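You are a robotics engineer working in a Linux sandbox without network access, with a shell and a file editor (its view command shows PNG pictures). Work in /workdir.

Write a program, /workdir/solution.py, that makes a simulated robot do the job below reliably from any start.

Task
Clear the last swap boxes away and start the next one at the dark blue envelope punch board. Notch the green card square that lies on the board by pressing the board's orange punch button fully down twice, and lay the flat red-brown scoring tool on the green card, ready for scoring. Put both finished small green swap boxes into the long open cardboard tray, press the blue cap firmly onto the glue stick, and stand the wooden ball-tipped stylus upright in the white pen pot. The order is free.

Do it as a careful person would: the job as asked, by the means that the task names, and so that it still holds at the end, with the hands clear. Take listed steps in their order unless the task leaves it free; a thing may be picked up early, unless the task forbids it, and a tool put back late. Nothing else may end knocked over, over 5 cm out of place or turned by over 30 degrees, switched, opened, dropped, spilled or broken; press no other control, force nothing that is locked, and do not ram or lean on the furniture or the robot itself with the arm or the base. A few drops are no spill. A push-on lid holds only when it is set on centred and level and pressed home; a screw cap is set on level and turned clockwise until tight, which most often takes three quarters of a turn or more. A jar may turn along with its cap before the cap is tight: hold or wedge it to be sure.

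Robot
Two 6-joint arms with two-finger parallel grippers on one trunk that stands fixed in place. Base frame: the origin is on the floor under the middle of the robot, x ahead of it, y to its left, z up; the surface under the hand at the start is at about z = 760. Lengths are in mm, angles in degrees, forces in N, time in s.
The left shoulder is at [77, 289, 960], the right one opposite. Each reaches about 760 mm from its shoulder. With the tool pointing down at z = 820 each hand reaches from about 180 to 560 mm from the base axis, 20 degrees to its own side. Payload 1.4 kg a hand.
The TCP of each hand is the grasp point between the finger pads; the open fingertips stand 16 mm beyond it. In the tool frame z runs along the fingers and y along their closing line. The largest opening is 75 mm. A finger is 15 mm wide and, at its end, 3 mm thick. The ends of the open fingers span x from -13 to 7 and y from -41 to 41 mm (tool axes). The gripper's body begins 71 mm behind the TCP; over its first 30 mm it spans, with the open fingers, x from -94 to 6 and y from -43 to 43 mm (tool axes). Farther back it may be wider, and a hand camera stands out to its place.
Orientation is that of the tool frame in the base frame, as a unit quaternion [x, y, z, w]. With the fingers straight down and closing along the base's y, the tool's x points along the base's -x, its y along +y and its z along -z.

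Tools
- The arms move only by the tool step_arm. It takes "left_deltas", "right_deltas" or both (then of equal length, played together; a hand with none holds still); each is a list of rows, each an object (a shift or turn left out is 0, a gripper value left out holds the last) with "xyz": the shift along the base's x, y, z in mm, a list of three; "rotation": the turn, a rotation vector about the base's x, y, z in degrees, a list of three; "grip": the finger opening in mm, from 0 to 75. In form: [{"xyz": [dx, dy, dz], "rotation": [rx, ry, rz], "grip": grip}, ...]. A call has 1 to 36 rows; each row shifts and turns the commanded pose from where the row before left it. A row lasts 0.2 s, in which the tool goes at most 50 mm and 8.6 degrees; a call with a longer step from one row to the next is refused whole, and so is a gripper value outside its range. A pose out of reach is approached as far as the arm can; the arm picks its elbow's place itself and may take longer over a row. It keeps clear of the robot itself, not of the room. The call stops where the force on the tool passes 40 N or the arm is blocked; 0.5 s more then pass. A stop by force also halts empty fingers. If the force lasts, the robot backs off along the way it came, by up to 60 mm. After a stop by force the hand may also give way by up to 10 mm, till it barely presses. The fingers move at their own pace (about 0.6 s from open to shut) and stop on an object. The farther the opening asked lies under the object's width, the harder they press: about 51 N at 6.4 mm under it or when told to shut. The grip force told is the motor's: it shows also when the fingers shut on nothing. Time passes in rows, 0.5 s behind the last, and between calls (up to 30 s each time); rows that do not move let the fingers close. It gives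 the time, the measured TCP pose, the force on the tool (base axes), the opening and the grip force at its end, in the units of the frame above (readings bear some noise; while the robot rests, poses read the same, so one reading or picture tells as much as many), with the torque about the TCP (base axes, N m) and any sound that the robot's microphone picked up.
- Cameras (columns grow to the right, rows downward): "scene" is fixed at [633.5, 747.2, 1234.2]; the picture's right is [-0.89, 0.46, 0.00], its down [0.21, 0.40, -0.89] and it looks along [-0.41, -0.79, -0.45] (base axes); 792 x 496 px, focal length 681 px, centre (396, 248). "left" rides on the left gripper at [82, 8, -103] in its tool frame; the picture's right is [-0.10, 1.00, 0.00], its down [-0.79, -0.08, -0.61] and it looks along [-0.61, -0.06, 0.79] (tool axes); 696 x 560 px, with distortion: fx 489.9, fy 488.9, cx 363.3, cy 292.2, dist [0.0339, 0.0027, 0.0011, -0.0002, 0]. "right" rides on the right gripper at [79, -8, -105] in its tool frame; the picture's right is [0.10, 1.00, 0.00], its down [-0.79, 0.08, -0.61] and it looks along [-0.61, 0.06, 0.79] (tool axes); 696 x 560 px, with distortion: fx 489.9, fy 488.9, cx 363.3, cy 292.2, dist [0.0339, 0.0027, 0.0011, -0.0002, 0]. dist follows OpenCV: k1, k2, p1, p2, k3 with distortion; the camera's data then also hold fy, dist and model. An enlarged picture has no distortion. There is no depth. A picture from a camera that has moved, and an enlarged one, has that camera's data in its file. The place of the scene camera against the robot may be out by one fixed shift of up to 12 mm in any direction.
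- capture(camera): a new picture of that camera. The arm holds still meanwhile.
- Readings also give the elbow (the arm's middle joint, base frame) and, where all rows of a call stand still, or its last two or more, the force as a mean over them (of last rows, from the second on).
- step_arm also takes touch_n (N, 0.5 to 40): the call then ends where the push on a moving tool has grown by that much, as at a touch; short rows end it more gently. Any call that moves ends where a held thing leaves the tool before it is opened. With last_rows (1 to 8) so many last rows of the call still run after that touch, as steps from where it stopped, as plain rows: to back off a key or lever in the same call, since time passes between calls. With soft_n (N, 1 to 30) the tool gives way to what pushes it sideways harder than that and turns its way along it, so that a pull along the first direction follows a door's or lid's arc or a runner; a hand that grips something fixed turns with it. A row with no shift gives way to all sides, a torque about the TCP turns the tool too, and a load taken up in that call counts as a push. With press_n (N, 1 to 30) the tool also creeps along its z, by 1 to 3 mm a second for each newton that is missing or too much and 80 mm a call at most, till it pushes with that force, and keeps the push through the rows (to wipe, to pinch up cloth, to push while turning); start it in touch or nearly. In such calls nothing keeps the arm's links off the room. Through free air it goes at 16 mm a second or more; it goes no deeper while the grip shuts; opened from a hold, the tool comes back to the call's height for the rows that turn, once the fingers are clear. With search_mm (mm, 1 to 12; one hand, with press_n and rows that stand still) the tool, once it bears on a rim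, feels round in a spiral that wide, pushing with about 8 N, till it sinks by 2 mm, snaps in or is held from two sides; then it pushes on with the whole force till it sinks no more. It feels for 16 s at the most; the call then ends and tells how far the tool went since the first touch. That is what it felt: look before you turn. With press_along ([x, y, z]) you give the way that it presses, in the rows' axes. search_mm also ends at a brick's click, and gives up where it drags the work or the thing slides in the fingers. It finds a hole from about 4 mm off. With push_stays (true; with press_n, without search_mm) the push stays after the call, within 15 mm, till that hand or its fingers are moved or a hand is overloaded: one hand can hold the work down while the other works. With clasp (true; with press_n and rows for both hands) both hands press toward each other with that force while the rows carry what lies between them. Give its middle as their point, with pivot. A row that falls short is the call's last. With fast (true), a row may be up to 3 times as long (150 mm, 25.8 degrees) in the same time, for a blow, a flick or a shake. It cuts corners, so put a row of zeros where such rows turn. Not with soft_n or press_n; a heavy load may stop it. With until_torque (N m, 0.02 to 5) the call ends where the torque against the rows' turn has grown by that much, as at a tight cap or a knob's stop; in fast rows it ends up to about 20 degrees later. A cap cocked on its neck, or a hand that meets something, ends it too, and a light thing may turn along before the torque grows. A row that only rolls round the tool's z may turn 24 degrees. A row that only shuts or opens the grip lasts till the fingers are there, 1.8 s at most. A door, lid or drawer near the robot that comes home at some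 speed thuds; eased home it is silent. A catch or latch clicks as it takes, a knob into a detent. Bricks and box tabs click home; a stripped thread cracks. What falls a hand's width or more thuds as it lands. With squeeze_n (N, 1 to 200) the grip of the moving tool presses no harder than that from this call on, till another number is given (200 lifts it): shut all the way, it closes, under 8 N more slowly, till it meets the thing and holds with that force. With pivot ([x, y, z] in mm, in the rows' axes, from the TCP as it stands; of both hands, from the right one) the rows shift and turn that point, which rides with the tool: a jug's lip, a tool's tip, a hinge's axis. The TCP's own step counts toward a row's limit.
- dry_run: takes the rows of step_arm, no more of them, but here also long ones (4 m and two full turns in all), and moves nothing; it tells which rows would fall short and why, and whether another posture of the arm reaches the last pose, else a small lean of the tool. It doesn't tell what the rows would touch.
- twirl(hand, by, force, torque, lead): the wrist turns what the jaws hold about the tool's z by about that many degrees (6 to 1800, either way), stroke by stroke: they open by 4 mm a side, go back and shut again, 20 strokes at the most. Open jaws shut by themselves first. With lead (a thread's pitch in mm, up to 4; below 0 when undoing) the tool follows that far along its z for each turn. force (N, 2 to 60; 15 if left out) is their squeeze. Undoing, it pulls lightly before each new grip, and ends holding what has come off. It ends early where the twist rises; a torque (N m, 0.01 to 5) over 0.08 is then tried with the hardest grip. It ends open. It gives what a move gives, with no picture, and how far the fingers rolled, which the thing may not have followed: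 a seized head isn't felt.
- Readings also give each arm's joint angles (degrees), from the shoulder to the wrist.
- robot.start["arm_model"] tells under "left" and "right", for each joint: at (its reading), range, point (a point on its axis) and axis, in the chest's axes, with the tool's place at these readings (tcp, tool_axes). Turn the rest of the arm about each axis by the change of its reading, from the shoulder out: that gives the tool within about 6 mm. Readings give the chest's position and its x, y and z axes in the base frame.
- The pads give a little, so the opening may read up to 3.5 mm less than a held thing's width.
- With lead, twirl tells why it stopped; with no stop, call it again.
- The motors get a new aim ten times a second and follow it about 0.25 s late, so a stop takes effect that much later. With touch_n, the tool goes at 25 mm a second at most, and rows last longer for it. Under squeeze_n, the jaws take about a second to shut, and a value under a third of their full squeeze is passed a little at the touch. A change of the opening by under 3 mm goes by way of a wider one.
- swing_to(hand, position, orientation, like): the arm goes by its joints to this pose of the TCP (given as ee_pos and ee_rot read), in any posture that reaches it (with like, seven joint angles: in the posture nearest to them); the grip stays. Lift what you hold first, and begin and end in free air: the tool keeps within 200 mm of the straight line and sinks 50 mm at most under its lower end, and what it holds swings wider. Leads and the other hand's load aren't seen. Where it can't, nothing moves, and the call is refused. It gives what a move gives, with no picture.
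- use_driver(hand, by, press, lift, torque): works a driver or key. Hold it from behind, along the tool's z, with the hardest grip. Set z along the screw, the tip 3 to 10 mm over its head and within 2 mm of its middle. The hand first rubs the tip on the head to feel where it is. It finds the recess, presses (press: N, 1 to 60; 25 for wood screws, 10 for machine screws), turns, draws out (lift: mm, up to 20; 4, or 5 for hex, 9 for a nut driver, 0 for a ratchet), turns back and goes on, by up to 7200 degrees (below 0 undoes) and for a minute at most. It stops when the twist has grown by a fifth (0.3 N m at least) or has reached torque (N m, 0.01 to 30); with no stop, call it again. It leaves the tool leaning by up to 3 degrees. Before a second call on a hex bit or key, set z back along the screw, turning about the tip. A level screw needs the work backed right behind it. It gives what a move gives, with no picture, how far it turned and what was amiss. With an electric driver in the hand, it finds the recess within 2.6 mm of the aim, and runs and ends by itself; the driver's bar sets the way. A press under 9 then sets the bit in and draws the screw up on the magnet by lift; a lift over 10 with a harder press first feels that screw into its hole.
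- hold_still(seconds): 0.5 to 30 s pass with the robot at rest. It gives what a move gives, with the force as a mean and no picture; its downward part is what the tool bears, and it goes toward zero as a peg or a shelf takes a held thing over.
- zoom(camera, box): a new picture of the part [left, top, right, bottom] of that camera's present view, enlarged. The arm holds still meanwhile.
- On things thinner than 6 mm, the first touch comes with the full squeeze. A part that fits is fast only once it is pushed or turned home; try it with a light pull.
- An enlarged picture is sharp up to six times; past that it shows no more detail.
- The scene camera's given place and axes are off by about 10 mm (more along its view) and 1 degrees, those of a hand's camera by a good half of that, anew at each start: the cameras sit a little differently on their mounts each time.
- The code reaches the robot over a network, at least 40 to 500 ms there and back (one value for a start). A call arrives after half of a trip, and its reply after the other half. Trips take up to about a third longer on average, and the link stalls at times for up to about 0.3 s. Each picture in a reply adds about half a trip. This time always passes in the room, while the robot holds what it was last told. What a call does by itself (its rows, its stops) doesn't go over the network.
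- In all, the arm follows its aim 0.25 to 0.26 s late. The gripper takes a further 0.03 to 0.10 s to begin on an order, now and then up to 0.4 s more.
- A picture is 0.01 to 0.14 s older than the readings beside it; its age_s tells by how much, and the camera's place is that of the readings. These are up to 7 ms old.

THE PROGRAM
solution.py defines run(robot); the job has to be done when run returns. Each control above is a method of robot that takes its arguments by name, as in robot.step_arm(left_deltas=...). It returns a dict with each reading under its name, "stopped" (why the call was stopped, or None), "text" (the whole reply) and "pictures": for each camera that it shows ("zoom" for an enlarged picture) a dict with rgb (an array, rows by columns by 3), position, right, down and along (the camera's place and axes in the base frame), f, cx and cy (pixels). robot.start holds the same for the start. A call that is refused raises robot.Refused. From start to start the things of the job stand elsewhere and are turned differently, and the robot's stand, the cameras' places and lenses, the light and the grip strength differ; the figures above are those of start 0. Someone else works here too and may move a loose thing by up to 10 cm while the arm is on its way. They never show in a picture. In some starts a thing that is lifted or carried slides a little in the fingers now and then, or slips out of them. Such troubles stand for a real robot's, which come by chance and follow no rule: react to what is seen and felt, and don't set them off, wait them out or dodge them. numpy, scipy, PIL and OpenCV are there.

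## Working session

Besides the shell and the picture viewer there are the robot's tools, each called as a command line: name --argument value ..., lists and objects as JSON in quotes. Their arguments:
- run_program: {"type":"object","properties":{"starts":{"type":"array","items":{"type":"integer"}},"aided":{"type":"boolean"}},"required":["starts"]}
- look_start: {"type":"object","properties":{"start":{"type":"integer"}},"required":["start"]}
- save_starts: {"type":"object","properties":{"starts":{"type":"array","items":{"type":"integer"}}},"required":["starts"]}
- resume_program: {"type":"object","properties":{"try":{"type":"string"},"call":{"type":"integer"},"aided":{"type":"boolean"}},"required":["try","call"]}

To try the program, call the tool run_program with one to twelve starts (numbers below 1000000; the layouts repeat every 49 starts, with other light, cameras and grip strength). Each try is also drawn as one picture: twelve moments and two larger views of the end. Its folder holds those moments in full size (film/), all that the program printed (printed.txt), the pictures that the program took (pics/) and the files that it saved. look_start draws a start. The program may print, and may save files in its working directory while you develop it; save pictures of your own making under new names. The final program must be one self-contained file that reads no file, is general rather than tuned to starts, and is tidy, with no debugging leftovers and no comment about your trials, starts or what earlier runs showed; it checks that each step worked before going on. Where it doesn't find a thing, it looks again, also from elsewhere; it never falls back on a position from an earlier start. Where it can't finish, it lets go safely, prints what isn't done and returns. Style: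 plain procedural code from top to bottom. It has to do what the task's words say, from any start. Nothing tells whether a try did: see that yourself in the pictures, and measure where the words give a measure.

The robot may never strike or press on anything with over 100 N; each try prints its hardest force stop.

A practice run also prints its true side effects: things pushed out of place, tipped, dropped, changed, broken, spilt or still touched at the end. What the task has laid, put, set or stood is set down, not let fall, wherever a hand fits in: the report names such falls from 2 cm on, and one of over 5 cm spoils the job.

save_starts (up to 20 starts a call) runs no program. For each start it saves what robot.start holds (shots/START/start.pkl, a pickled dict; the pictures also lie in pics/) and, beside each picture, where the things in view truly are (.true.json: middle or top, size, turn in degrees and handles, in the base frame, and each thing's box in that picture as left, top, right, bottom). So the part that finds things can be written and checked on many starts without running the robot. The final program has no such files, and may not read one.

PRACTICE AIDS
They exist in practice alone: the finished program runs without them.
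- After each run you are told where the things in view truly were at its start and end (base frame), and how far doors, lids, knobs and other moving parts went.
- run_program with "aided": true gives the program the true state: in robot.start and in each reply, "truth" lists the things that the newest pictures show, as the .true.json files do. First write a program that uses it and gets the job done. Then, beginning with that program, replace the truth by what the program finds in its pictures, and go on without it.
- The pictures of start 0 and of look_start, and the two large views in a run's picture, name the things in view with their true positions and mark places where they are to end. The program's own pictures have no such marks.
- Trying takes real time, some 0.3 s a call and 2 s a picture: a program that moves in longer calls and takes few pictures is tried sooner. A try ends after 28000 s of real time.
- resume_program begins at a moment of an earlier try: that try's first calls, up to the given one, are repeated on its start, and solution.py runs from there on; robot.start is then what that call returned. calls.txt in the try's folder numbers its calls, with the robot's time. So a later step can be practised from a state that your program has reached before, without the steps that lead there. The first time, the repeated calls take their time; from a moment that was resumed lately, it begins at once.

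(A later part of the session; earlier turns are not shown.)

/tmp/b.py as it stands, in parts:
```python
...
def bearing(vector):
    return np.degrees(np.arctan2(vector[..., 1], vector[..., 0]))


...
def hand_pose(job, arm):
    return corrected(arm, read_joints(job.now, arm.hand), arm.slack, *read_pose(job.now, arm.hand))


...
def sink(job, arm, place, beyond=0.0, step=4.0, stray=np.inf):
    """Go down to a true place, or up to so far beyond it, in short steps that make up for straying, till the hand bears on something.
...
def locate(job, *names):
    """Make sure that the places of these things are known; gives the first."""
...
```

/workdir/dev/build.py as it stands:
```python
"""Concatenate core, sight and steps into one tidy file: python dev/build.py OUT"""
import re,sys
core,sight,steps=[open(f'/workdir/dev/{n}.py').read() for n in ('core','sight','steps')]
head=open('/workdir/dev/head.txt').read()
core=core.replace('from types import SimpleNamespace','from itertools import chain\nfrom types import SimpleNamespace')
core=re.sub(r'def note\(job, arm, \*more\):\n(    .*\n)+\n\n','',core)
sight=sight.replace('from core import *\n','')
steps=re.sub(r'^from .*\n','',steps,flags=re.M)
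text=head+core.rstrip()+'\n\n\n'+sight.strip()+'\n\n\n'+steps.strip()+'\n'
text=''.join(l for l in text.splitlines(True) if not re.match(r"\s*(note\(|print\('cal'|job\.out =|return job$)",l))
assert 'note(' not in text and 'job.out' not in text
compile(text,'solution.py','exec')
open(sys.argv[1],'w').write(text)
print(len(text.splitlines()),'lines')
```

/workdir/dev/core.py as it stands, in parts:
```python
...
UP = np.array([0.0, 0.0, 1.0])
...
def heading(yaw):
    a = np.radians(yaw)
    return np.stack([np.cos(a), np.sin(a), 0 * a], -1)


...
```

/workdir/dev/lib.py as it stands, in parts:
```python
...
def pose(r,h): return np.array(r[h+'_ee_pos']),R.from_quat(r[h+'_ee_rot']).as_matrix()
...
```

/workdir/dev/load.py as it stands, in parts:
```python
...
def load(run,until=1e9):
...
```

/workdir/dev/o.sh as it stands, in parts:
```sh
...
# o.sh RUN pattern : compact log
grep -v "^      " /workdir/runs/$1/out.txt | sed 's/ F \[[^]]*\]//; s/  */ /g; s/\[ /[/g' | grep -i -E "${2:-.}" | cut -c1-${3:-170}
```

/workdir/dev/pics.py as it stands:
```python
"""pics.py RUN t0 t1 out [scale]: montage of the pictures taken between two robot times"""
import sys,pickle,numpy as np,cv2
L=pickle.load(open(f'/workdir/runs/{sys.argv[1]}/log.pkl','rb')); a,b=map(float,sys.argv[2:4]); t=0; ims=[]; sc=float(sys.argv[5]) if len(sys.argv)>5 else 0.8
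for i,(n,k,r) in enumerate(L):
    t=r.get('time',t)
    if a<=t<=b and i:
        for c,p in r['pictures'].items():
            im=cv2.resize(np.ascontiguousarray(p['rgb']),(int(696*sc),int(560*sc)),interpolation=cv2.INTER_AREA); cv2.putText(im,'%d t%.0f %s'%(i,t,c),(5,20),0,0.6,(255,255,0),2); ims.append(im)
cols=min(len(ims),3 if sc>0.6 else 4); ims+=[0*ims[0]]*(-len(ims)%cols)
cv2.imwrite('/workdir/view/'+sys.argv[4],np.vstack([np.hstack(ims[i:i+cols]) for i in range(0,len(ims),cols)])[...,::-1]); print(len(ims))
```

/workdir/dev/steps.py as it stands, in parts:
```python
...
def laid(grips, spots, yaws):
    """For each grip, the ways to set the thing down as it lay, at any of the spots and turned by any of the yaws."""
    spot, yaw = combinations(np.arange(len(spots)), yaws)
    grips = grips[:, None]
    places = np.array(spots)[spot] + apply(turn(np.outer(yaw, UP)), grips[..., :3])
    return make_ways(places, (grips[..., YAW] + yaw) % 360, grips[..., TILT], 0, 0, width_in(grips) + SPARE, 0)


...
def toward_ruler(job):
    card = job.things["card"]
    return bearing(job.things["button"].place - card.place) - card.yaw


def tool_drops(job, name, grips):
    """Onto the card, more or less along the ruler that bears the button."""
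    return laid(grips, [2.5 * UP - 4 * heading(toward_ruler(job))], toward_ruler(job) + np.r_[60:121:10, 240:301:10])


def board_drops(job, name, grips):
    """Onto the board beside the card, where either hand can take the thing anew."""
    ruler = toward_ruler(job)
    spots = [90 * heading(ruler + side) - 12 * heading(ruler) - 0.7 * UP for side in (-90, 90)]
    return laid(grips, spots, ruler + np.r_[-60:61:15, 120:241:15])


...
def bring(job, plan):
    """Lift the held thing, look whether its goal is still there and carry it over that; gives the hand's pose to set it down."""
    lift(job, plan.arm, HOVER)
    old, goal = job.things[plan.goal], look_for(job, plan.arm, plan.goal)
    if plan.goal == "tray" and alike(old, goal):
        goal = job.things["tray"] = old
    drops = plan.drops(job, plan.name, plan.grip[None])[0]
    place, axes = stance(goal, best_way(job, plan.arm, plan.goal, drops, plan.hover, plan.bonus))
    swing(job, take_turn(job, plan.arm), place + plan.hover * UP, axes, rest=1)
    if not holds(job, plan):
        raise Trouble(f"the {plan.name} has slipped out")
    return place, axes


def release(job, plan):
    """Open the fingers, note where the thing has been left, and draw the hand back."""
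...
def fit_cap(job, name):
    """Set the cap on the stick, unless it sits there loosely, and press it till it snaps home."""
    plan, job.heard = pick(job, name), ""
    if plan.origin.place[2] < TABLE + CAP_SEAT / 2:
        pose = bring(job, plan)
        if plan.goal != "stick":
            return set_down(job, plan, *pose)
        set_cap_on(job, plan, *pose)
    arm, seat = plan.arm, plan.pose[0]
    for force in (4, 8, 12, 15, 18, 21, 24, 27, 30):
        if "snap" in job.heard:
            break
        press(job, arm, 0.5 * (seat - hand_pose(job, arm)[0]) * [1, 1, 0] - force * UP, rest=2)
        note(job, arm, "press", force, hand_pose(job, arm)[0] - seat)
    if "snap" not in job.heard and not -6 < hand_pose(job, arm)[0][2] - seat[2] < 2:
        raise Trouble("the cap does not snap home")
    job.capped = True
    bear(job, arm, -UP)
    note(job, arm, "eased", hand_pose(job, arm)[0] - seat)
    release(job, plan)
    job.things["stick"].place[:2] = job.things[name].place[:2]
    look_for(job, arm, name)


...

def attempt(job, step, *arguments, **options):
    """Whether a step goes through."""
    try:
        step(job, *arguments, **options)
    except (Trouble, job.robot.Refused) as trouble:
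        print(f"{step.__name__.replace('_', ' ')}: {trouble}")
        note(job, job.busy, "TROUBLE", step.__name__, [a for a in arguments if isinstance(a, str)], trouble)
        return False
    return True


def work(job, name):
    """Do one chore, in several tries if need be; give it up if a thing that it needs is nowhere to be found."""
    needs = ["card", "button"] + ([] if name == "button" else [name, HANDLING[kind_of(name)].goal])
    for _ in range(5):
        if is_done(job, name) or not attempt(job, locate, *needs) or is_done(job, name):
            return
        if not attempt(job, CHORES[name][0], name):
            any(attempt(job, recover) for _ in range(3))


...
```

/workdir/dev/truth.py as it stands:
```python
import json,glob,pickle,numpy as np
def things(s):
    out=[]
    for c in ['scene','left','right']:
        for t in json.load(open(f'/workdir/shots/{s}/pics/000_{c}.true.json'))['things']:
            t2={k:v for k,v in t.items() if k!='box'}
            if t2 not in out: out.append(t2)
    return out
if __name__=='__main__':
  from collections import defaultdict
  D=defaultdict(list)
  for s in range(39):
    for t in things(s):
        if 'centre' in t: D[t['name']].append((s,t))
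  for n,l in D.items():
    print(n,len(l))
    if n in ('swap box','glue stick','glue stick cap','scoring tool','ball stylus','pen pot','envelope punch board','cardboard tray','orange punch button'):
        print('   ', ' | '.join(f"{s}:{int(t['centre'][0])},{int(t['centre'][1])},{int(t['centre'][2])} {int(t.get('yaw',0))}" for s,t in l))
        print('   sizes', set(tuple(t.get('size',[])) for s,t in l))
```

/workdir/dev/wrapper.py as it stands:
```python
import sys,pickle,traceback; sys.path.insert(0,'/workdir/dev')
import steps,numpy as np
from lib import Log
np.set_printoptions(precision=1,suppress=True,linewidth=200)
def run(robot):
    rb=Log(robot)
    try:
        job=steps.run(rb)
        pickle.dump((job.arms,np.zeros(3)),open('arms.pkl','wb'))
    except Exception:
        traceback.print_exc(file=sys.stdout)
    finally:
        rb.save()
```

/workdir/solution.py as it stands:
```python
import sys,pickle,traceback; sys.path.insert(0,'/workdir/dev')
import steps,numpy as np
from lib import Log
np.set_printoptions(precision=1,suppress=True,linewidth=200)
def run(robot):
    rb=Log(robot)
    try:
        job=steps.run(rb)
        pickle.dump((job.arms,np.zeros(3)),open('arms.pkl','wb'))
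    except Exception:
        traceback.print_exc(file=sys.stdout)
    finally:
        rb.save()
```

```bash
cd /workdir; for s in 100 72 69; do echo == $s; grep -v "^      " runs/054_start$s/out.txt | sed 's/  */ /g; s/\[ /[/g' | sed -n '/sighted stylus/,$p' | grep -E "card|down|eased|shut|TROUBLE|at " | cut -c1-170; done; echo == 71; grep -B3 -A3 TROUBLE runs/054_start71/out.txt | sed 's/  */ /g; s/\[ /[/g'| cut -c1-170;  echo == 128; grep -B3 -A1 TROUBLE runs/054_start128/out.txt | sed 's/  */ /g; s/\[ /[/g'| cut -c1-230; grep -A12 TROUBLE runs/054_start128/out.txt | grep "  stylus"
```

```text
== 100
352 r at stylus 0.6590449420777986 [396.5 -411.1 778.2] F [2.3 0.5 5.4] o 22.4 
355 r shut stylus [3.1 -0. 17.5 180. 6. 0. 0. 23. -0.9] [397.5 -412.4 778.4] F [-0.1 0.1 1.8] o 8.5 
361 r sighted card [336. -4. 768.7] [1. -1.5 0. ] -1 0.76 [351.2 -141.4 1009.5] F [-0.3 -0.7 2.2] o 8.5 
371 r down 0.6847368444787207 [2. -0. 18.4 180. 6. 0. 0. 23. 0. ] [327.7 -96. 787.1] F [-4.6 -4.3 4. ] o 8.5 
372 r eased [328. -95.5 787.7] F [3.2 2.5 1.6] o 8.5 
404 r at stylus 0.40480264834627633 [351.5 -70.2 786.5] F [0.9 0.4 3.7] o 42.0 
409 r shut stylus [-34.3 0. 18.1 180. -12. 0. 0. 23. -0. ] [351.9 -69.6 786.7] F [-1.9 -1.4 2.8] o 6.9 
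426 r down 0.3832075010477638 [-36.1 0. 18. 180. -12. 0. 0. 23. 0. ] [458.8 -192.1 855.1] F [0.1 -0.7 4.1] o 6.8 
427 r eased [459.2 -192.3 855.4] F [-0.4 0.4 1.2] o 6.8 
448 r at tool -0.17327010507153773 [304.3 -255.6 776.5] F [-2.3 0.6 7.2] o 34.0 
451 r shut tool [-3. -0. 16.7 180. 0. 0. 0. 34. -0. ] [304.6 -255.8 776.8] F [0.8 0.2 2.3] o 16.8 
457 r sighted card [332. -15. 768.7] [-4. -11. 0.] 16 0.78 [360. -155.5 1002.5] F [-2.5 -2.3 -2. ] o 16.8 
460 r sighted card [331.5 -16. 768.7] [-0.5 -1. 0. ] -1 0.81 [437. -101.2 978.8] F [-4.8 -2.3 -2.9] o 16.8 
468 r down 0.0048263371508028285 [-3.8 0. 16.8 180. 0. 0. 0. 34. 0. ] [327.4 -14.4 788. ] F [-3.1 -3. 1.1] o 16.4 
469 r eased [327.4 -14.5 788.2] F [-0.7 -1.9 0.7] o 16.4 
== 72
315 r at stylus -0.5426089348738969 [358.5 -274.8 778. ] F [5.7 2.5 6.4] o 23.4 
318 r shut stylus [-35.5 0. 18.6 180. -18. 0. 0. 23. -0. ] [359.5 -274.9 778.6] F [1.5 0.6 3.6] o 6.9 
334 r down -1.4926424127255586 [-38.5 0. 18.4 180. -18. 0. 0. 23. 0. ] [453.5 -84.4 856.3] F [0.2 1.1 3.6] o 6.6 
335 r eased [453.9 -84.5 856.9] F [0.2 0. 1.1] o 6.6 
365 l at tool -0.5727301655041401 [247.1 -153.4 777.4] F [-2.1 6.1 3.2] o 33.9 
368 l shut tool [-0.8 -0. 18. 180. 10. 0. 0. 34. -0. ] [247.5 -151.6 777.6] F [1.2 -3.5 3.2] o 0.1 
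368 l TROUBLE move_thing ['tool'] the fingers missed the tool [247.5 -151.6 777.6] F [1.2 -3.5 3.2] o 0.1 
397 r at tool -0.0866283907896559 [305.9 -201.8 777.9] F [-1.8 0.8 10. ] o 34.2 
400 r shut tool [-0.8 -0. 18. 180. 10. 0. 0. 34. -0. ] [305.8 -202.6 778.5] F [-0.1 -0.6 0.8] o 16.5 
405 r sighted card [335. 102.5 768.7] [1. 0. 0.] 0 0.78 [381.7 -42. 1004.8] F [-4.6 -4.3 -2.6] o 16.5 
415 r down -2.5699450480246924 [-1.4 0. 18.5 180. 10. 0. 0. 34. 0. ] [332. 105.8 787.1] F [1.9 3.2 3.2] o 16.5 
416 r eased [332.3 105.7 787.2] F [-1.4 -1.9 0.5] o 16.5 
== 69
328 r at stylus 0.6387652318370556 [432.2 -338.7 777.3] F [-2.7 0. 6.5] o 23.0 
331 r shut stylus [-36. 0. 16.7 0. 0. 0. 0. 23. -0. ] [433.4 -339.1 778.2] F [0.1 0.1 2.1] o 7.9 
336 r sighted card [386.5 46.5 768.7] [1. -1.5 0. ] 0 0.85 [398.1 -90.2 1010.5] F [-4.4 -4.5 -3.7] o 7.9 
345 r down -1.142342579058436 [-35.1 0. 18.2 0. 0. 0. 0. 23. 0. ] [345.4 -66.5 785. ] F [0.2 -0.9 1.7] o 7.9 
346 r eased [345.2 -66.2 785.4] F [0.4 0.6 -0.5] o 7.9 
393 l at stylus 0.873566475747225 [343.7 -68.2 787. ] F [-2.9 7. 4.1] o 27.4 
397 l shut stylus [-34.3 0. 18.1 180. -12. 0. 0. 23. -0. ] [344.2 -70.6 787.1] F [-0.1 -0. 3. ] o 7.1 
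415 l down -4.7562320787873205 [-35.7 0. 19.1 180. -12. 0. 0. 23. 0. ] [498. -156.2 850.3] F [-0.6 1. 2.5] o 7.1 
416 l eased [498.7 -156.3 851. ] F [0.1 -1.4 -0.1] o 7.1 
448 r at tool 0.2315614802272421 [386.6 -190.2 776.9] F [-0.2 -2.3 5.7] o 33.6 
451 r shut tool [-3. -0. 16.7 180. 0. 0. 0. 34. -0. ] [387.8 -190.3 777.1] F [-2.7 -0.9 2.3] o 16.6 
458 r sighted card [386.5 46.5 768.7] [0. 0. 0.] 0 0.84 [411.7 -103.4 1002.7] F [-4.8 -2.4 -2.1] o 16.6 
467 r down -1.91747634304852 [-2.8 0. 17.1 180. 0. 0. 0. 34. 0. ] [381.4 49.8 786.4] F [0.8 -0.3 2.5] o 16.3 
468 r eased [381.8 49.7 786.1] F [-4.6 -6.5 1.6] o 16.3 
== 71
356 r sighted stylus [421. -345. 760.] [0. -1. 0.] 0 0.87 [373.3 -344.1 977.6] F [-0.6 -0.8 -1.9] o 75.0 
372 r at stylus 2.362401852429457 [403.9 -375.3 780.9] F [-2.6 2.1 5.2] o 22.6 
375 r shut stylus [-35.5 0. 18.6 180. -18. 0. 0. 23. -0. ] [405.5 -376.5 780.9] F [-0.5 -0.1 2.1] o 0.0 
375 r TROUBLE move_thing ['stylus'] the fingers missed the stylus [405.5 -376.5 780.9] F [-0.5 -0.1 2.1] o 0.0 
380 r sighted stylus [326.5 -359.5 760. ] [-94.5 -14.5 0. ] 3 0.84 [404.6 -388.1 840.3] F [1.1 -2. -2.7] o 37.1 
385 r sighted stylus [329.5 -357.5 760. ] [3. 2. 0.] 1 0.88 [268.5 -353.1 1006.6] F [-1.1 -0.3 -2. ] o 74.9 
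391 r sighted stylus NO [306. -405.2 837.7] F [-0.6 2.1 0.4] o 27.2 
== 128
381 l sighted stylus [365.7 -40.1 768. ] [0.5 1.5 0. ] 0 0.93 [270.1 -20.5 997.8] F [-2.7 4.2 -2.8] o 74.9 
398 l at stylus -1.2270598168757942 [340.2 -64.7 785.3] F [-2.4 5. 3.8] o 22.7 
400 l shut stylus [-35.5 0. 18.6 180. -18. 0. 0. 23. -0. ] [340.5 -64.4 785.3] F [1.1 -3. 3.2] o 7.1 
405 l TROUBLE move_thing ['stylus'] stopped in row 10 (left hand): the held thing left the tool; the commanded pose is now the measured one [301.4 -79.6 931.3] F [0.1 1.1 0.5] o 0.0 stopped in row 10 (left hand): the held thing le
441 r survey 
      stylus [ 265. -114.  760.] 108 0.82 204 [ 350.7 -387.  1017.9] F [ 3.9 -0.5  1.2] o 75.0 
```

```bash
cd /workdir; python -c "
import json,glob
f=glob.glob('/workdir/shots/0/**/*scene.true.json',recursive=True)[0]
d=json.load(open(f))
print([t for t in (d if isinstance(d,list) else d.get('things',d)) if 'board' in t['name'] or 'card sq' in t['name'] or 'box' in t['name'] or 'glue' in t['name']])"; ulimit -v 3400000; timeout 200 python dev/pics.py 054_start100 372 460 relay.png 0.45; cat dev/t_plan.py | head -50
```

```text
[{'name': 'swap box', 'centre': [549.0, 165.0, 773.0], 'size': [54.0, 36.0, 19.0], 'yaw': -90.0, 'tilt': 0, 'foot_top_z': [764.0, 783.0], 'box': [175, 353, 225, 408]}, {'name': 'cardboard tray', 'top': [340.0, 325.0, 764.0], 'size': [194.0, 124.0], 'yaw': 2.0}, {'name': 'swap box', 'centre': [549.0, 75.0, 773.0], 'size': [54.0, 36.0, 19.0], 'yaw': -90.0, 'tilt': 0, 'foot_top_z': [764.0, 783.0], 'box': [159, 312, 204, 359]}, {'name': 'glue stick', 'centre': [549.0, -35.0, 804.0], 'size': [24.0, 24.0, 81.0], 'yaw': -90.0, 'tilt': 0, 'foot_top_z': [764.0, 845.0], 'box': [144, 236, 173, 301]}, {'name': 'card square', 'centre': [335.0, 0.0, 768.0], 'corners':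 [[388.0, -52.0, 769.0], [387.0, 52.0, 769.0], [282.0, 52.0, 769.0], [283.0, -52.0, 769.0]], 'top_z': 769.0, 'box': [289, 242, 384, 294]}, {'name': 'envelope punch board', 'centre': [341.0, -1.0, 771.0], 'size': [268.0, 186.0, 22.0], 'yaw': -90.0, 'tilt': 0, 'foot_top_z': [760.0, 782.0], 'box': [241, 217, 437, 339]}, {'name': 'glue stick cap', 'centre': [550.0, -120.0, 778.0], 'size': [26.0, 25.0, 28.0], 'yaw': -90.0, 'tilt': 0, 'foot_top_z': [764.0, 792.0], 'box': [137, 246, 148, 272]}, {'name': 'cardboard tray', 'centre': [340.0, 325.0, 774.0], 'size': [200.0, 130.0, 28.0], 'yaw': 2.0, 'tilt': 0, 'foot_top_z': [760.0, 788.0], 'box': [335, 334, 584, 496]}]
8
import os,sys,pickle,time; sys.path.insert(0,'/workdir/dev')
from steps import *
from truth import things
from aided import truths
rng=np.random.default_rng(int(sys.argv[1]))
for s in map(int,sys.argv[2:]) if sys.argv[2:] else range(39):
    st=pickle.load(open(f'/workdir/shots/{s}/start.pkl','rb')); job=SimpleNamespace(arms={h:make_arm(st,h) for h in HANDS})
    job.things={}; job.clutter=[]
    for n,t in sorted(truths(things(s)),key=lambda x:-x[1].place[1]): job.things[('second box' if 'first box' in job.things else 'first box') if n=='box' else n]=t
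    for t in things(s):
        if t['name']=='circle punch' and 'centre' in t: job.clutter=[(t['centre'][0]+dx,t['centre'][1]+dy,25,822) for dx in (-30,0,30) for dy in (0,-109)]
    for a in job.arms.values(): set_errors(a,rng.normal(size=18)*SPREAD)
    out=[]; t0=time.time()
    for n in os.environ.get('N','first box,second box,cap,stylus,tool').split(','):
        try:
            P=best_plan(job,n); arm,g=P.arm,P.grip
            d=best_way(job,arm,P.goal,P.drops(job,n,g[None])[0],P.hover,P.bonus); sc=rate(job,arm,n,g,HOVER)
            if P.drops is board_drops or sc<float(os.environ.get('B',99)): out.append('RELAY '*(P.drops is board_drops)+'%s %s x%3d y%4d t%3d r%3d a%3d %3.0f >y%4d t%3d %3.0f'%(n[:3],arm.hand[0],g[0],wrap(g[3]+job.things[n].yaw),g[4],g[5],g[6],sc,wrap(d[3]+job.things[P.goal].yaw),d[4],rate(job,arm,P.goal,d,P.hover)))
            if 'box' in n: job.things[n].place=placed(np.array([45*np.sign(d[0]),0,4]),job.things['tray'])
        except (Trouble,KeyError) as e: out.append('%s FAIL %s'%(n[:3],e))
    if out: print(s,*out,'%.0fs'%(time.time()-t0),sep='|')
```

View /workdir/view/relay.png

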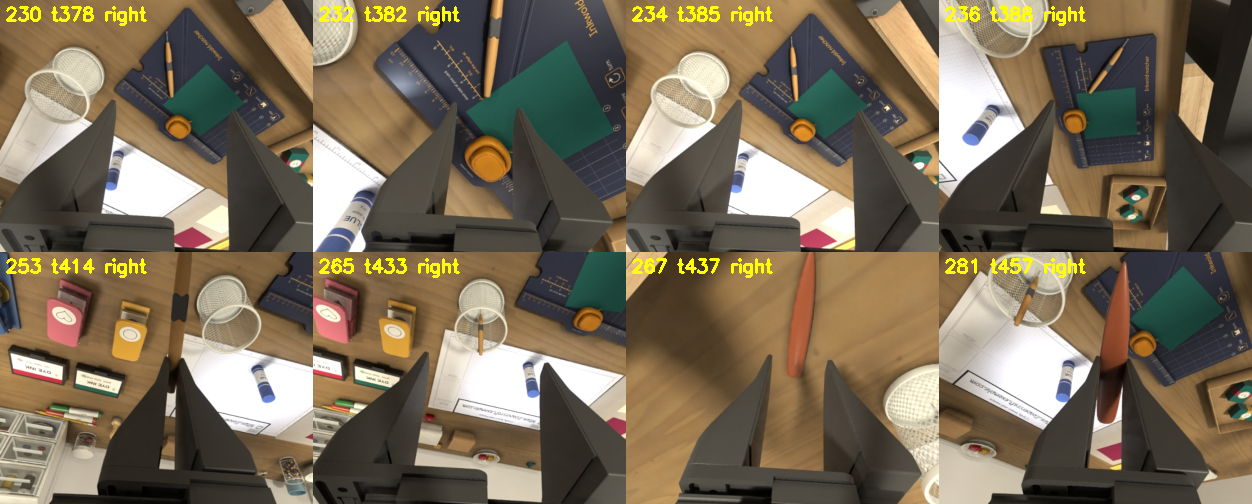

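```bash
cd /workdir; N=stylus,tool B=-50 timeout 280 python dev/t_plan.py 1 > /tmp/before.txt 2>&1 &
cd /workdir; sleep 8; python - <<'E'
s=open('dev/steps.py').read()
def rep(a,b):
    global s
    assert s.count(a)==1,(a,s.count(a))
    s=s.replace(a,b)
rep('''    """Onto the board beside the card, where either hand can take the thing anew."""
    ruler = toward_ruler(job)
    spots = [90 * heading(ruler + side) - 12 * heading(ruler) - 0.7 * UP for side in (-90, 90)]
    return laid(grips, spots, ruler + np.r_[-60:61:15, 120:241:15])
''','''    """Onto the board beside the card, where either hand can take the thing anew without touching the card."""
    ruler, ways = toward_ruler(job), []
    for skew in range(-60, 61, 15):
        away = 88 + 22 * abs(heading(skew)[1])
        spots = [away * heading(ruler + side) - 12 * heading(ruler) - 0.7 * UP for side in (-90, 90)]
        ways.append(laid(grips, spots, [ruler + skew, ruler + skew + 180]))
    return np.hstack(ways)
''')
rep("[2.5 * UP - 4 * heading","[4.5 * UP - 4 * heading")
open('dev/steps.py','w').write(s)
E
N=stylus,tool B=-50 timeout 280 python dev/t_plan.py 1 > /tmp/after.txt 2>&1; wait; cat /tmp/before.txt | cut -c1-120; echo; cat /tmp/after.txt | cut -c1-120
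```

```text
Traceback (most recent call last):
  File "/workdir/dev/t_plan.py", line 16, in <module>
    P=best_plan(job,n); arm,g=P.arm,P.grip
  File "/workdir/dev/steps.py", line 136, in best_plan
    plan = plan_for(job, name, how.goal, how.drops, how.hover)
  File "/workdir/dev/steps.py", line 124, in plan_for
    scores = rate(job, arm, name, grips, HOVER) - doubts(job, name, grips)
                                                  ~~~~~~^^^^^^^^^^^^^^^^^^
  File "/workdir/dev/steps.py", line 115, in doubts
    tried = [grip for place, grip in job.tried if np.linalg.norm(place - job.things[name].place) < 25]
                                     ^^^^^^^^^
AttributeError: 'types.SimpleNamespace' object has no attribute 'tried'

Traceback (most recent call last):
  File "/workdir/dev/t_plan.py", line 16, in <module>
    P=best_plan(job,n); arm,g=P.arm,P.grip
  File "/workdir/dev/steps.py", line 139, in best_plan
    plan = plan_for(job, name, how.goal, how.drops, how.hover)
  File "/workdir/dev/steps.py", line 127, in plan_for
    scores = rate(job, arm, name, grips, HOVER) - doubts(job, name, grips)
                                                  ~~~~~~^^^^^^^^^^^^^^^^^^
  File "/workdir/dev/steps.py", line 118, in doubts
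    tried = [grip for place, grip in job.tried if np.linalg.norm(place - job.things[name].place) < 25]
                                     ^^^^^^^^^
AttributeError: 'types.SimpleNamespace' object has no attribute 'tried'
```

```bash
cd /workdir; sed -i 's/job.things={}; job.clutter=\[\]/job.things={}; job.clutter=[]; job.tried=[]/; s/P.hover)))$/P.hover))+" S%.0f"%P.score)/' dev/t_plan.py; sed 's/from steps import/from steps_c9b import/' dev/t_plan.py > /tmp/t_old.py; export OMP_NUM_THREADS=1; (N=stylus,tool B=-50 timeout 400 python /tmp/t_old.py 1 > /tmp/before.txt 2>&1 &  N=stylus,tool B=-50 timeout 400 python dev/t_plan.py 1 > /tmp/after.txt 2>&1; wait); cat /tmp/before.txt | cut -c1-120; echo; cat /tmp/after.txt | cut -c1-120
```

```text
2|RELAY sty r x  2 y  14 t  0 r  0 a  0  10 >y  45 t  0  11 S3|2s
4|RELAY sty r x 31 y  37 t  6 r  0 a  0   5 >y  45 t  6  10 S-3|2s
7|RELAY sty r x-38 y  35 t 12 r  0 a  0   7 >y  60 t 12   9 S-1|2s
8|RELAY sty r x  2 y -36 t  0 r  0 a  0   8 >y  45 t  0  11 S1|2s
9|RELAY sty r x -5 y  95 t 18 r  0 a  0   3 >y  60 t 18   9 S-5|2s
13|RELAY sty r x-36 y  21 t  0 r  0 a  0  10 >y  45 t  0  11 S3|2s
14|RELAY sty r x  2 y  14 t  0 r  0 a  0  10 >y  45 t  0  11 S2|2s
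15|RELAY sty r x-36 y  13 t  0 r  0 a  0  10 >y  30 t  0  11 S3|2s
17|RELAY sty r x-38 y  31 t 12 r  0 a  0   5 >y 120 t 12   8 S-2|2s
20|RELAY sty r x-36 y  34 t  0 r  0 a  0  10 >y  45 t  0  11 S3|2s
21|RELAY sty r x 30 y  46 t  0 r  0 a  0   6 >y  45 t  0  11 S-1|1s
27|RELAY sty r x  2 y  -9 t  0 r  7 a  0   5 >y 120 t  0   9 S-3|2s
30|RELAY sty r x-36 y  13 t  0 r  0 a  0  10 >y  30 t  0  10 S4|2s
31|RELAY sty r x  2 y  25 t  0 r  0 a  0  10 >y  45 t  0  11 S3|2s
33|RELAY sty r x -3 y  -7 t  6 r  7 a -7  -2 >y  45 t  6  11 S-9|1s
34|RELAY sty r x-37 y  44 t  6 r  0 a  0   8 >y  60 t  6   9 S1|2s
36|RELAY sty r x 31 y -47 t  6 r  0 a  0   5 >y  45 t  6  10 S-1|2s
38|RELAY sty r x  3 y  35 t  6 r  0 a  0   7 >y  15 t  6   8 S0|2s

2|RELAY sty r x  2 y  14 t  0 r  0 a  0  10 >y  45 t  0  11 S4|2s
4|RELAY sty r x 31 y  37 t  6 r  0 a  0   5 >y  45 t  6  10 S-3|2s
7|RELAY sty r x-38 y  35 t 12 r  0 a  0   7 >y  60 t 12   9 S-1|2s
8|RELAY sty r x  2 y -36 t  0 r  0 a  0   8 >y  30 t  0  11 S2|2s
9|RELAY sty r x -5 y  95 t 18 r  0 a  0   3 >y  60 t 18   9 S-6|1s
13|RELAY sty r x-36 y  21 t  0 r  0 a  0  10 >y  30 t  0  11 S3|2s
14|RELAY sty r x  2 y  14 t  0 r  0 a  0  10 >y  60 t  0  10 S3|2s
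15|RELAY sty r x-36 y  13 t  0 r  0 a  0  10 >y  30 t  0  11 S3|2s
17|RELAY sty r x-38 y  31 t 12 r  0 a  0   5 >y 120 t 12   7 S-2|2s
20|RELAY sty r x-36 y  34 t  0 r  0 a  0  10 >y  30 t  0  10 S3|2s
21|RELAY sty r x 30 y  46 t  0 r  0 a  0   6 >y  45 t  0  11 S-1|2s
27|RELAY sty r x  2 y  -9 t  0 r  7 a  0   5 >y 120 t  0   9 S-3|2s
30|RELAY sty r x-36 y  13 t  0 r  0 a  0  10 >y  30 t  0  11 S4|2s
31|RELAY sty r x  2 y  25 t  0 r  0 a  0  10 >y  30 t  0  10 S3|2s
33|RELAY sty r x -3 y  -7 t  6 r  7 a -7  -2 >y  45 t  6  11 S-8|1s
34|RELAY sty r x-37 y  44 t  6 r  0 a  0   8 >y  45 t  6  10 S2|2s
36|RELAY sty r x 31 y -47 t  6 r  0 a  0   5 >y  30 t  6   9 S-1|2s
38|RELAY sty r x  3 y  35 t  6 r  0 a  0   7 >y  60 t  6  10 S1|2s
```

```bash
cd /workdir; python - <<'E'
s=open('dev/steps.py').read()
def rep(a,b):
    global s
    assert s.count(a)==1,(a,s.count(a))
    s=s.replace(a,b)
rep('''    card = job.things["card"]
    return bearing(''','''    card = locate(job, "card", "button")
    return bearing(''')
rep("old, goal = job.things[plan.goal], look_for","old, goal = locate(job, plan.goal), look_for")
rep('''    job.things["stick"].place[:2] = job.things[name].place[:2]''','''    locate(job, "stick").place[:2] = job.things[name].place[:2]''')
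rep('''def attempt(job, step''','''def let_go(job):
    """Lower a thing that could not be put back till it rests on something, and open the fingers."""
    plan = job.held
    with suppress(Trouble):
        sink(job, plan.arm, np.r_[hand_pose(job, plan.arm)[0][:2], plan.pose[0][2]], step=8.0)
    release(job, plan)


def attempt(job, step''')
rep('''            any(attempt(job, recover) for _ in range(3))
''','''            if not any(attempt(job, recover) for _ in range(3)) and job.held:
                attempt(job, let_go)
''')
open('dev/steps.py','w').write(s)
E
python dev/build.py /tmp/b.py; python - <<'E'
import ast,re,collections
t=open('/tmp/b.py').read(); tree=ast.parse(t)
names=collections.Counter(n.id for n in ast.walk(tree) if isinstance(n,ast.Name) and isinstance(n.ctx,ast.Load))
for n in tree.body:
    if isinstance(n,(ast.FunctionDef,ast.ClassDef)) and not names[n.name]: print('unused def',n.name)
    if isinstance(n,ast.Assign):
        for x in ast.walk(n.targets[0]):
            if isinstance(x,ast.Name) and not names[x.id]: print('unused const',x.id)
    if isinstance(n,ast.FunctionDef):
        st={x.id for x in ast.walk(n) if isinstance(x,ast.Name) and isinstance(x.ctx,ast.Store)}|{a.arg for a in n.args.args}
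        ld={x.id for x in ast.walk(n) if isinstance(x,ast.Name) and isinstance(x.ctx,ast.Load)}
        if st-ld-{'_'}: print('unused local',n.name,st-ld-{'_'})
print(max(map(len,t.splitlines())), sum(len(l)>130 for l in t.splitlines()))
print([l for l in t.splitlines() if 'print(' in l or 'open(' in l])
E
rm -f runs/05*/log.pkl; cp dev/wrapper.py solution.py
```

```text
1501 lines
unused local cap_drops {'name', 'job'}
unused local stylus_drops {'name', 'job'}
unused local tool_drops {'name'}
unused local board_drops {'name'}
151 7
['        print(f"{step.__name__.replace(\'_\', \' \')}: {trouble}")', '            print("Not done:", lack)']
```

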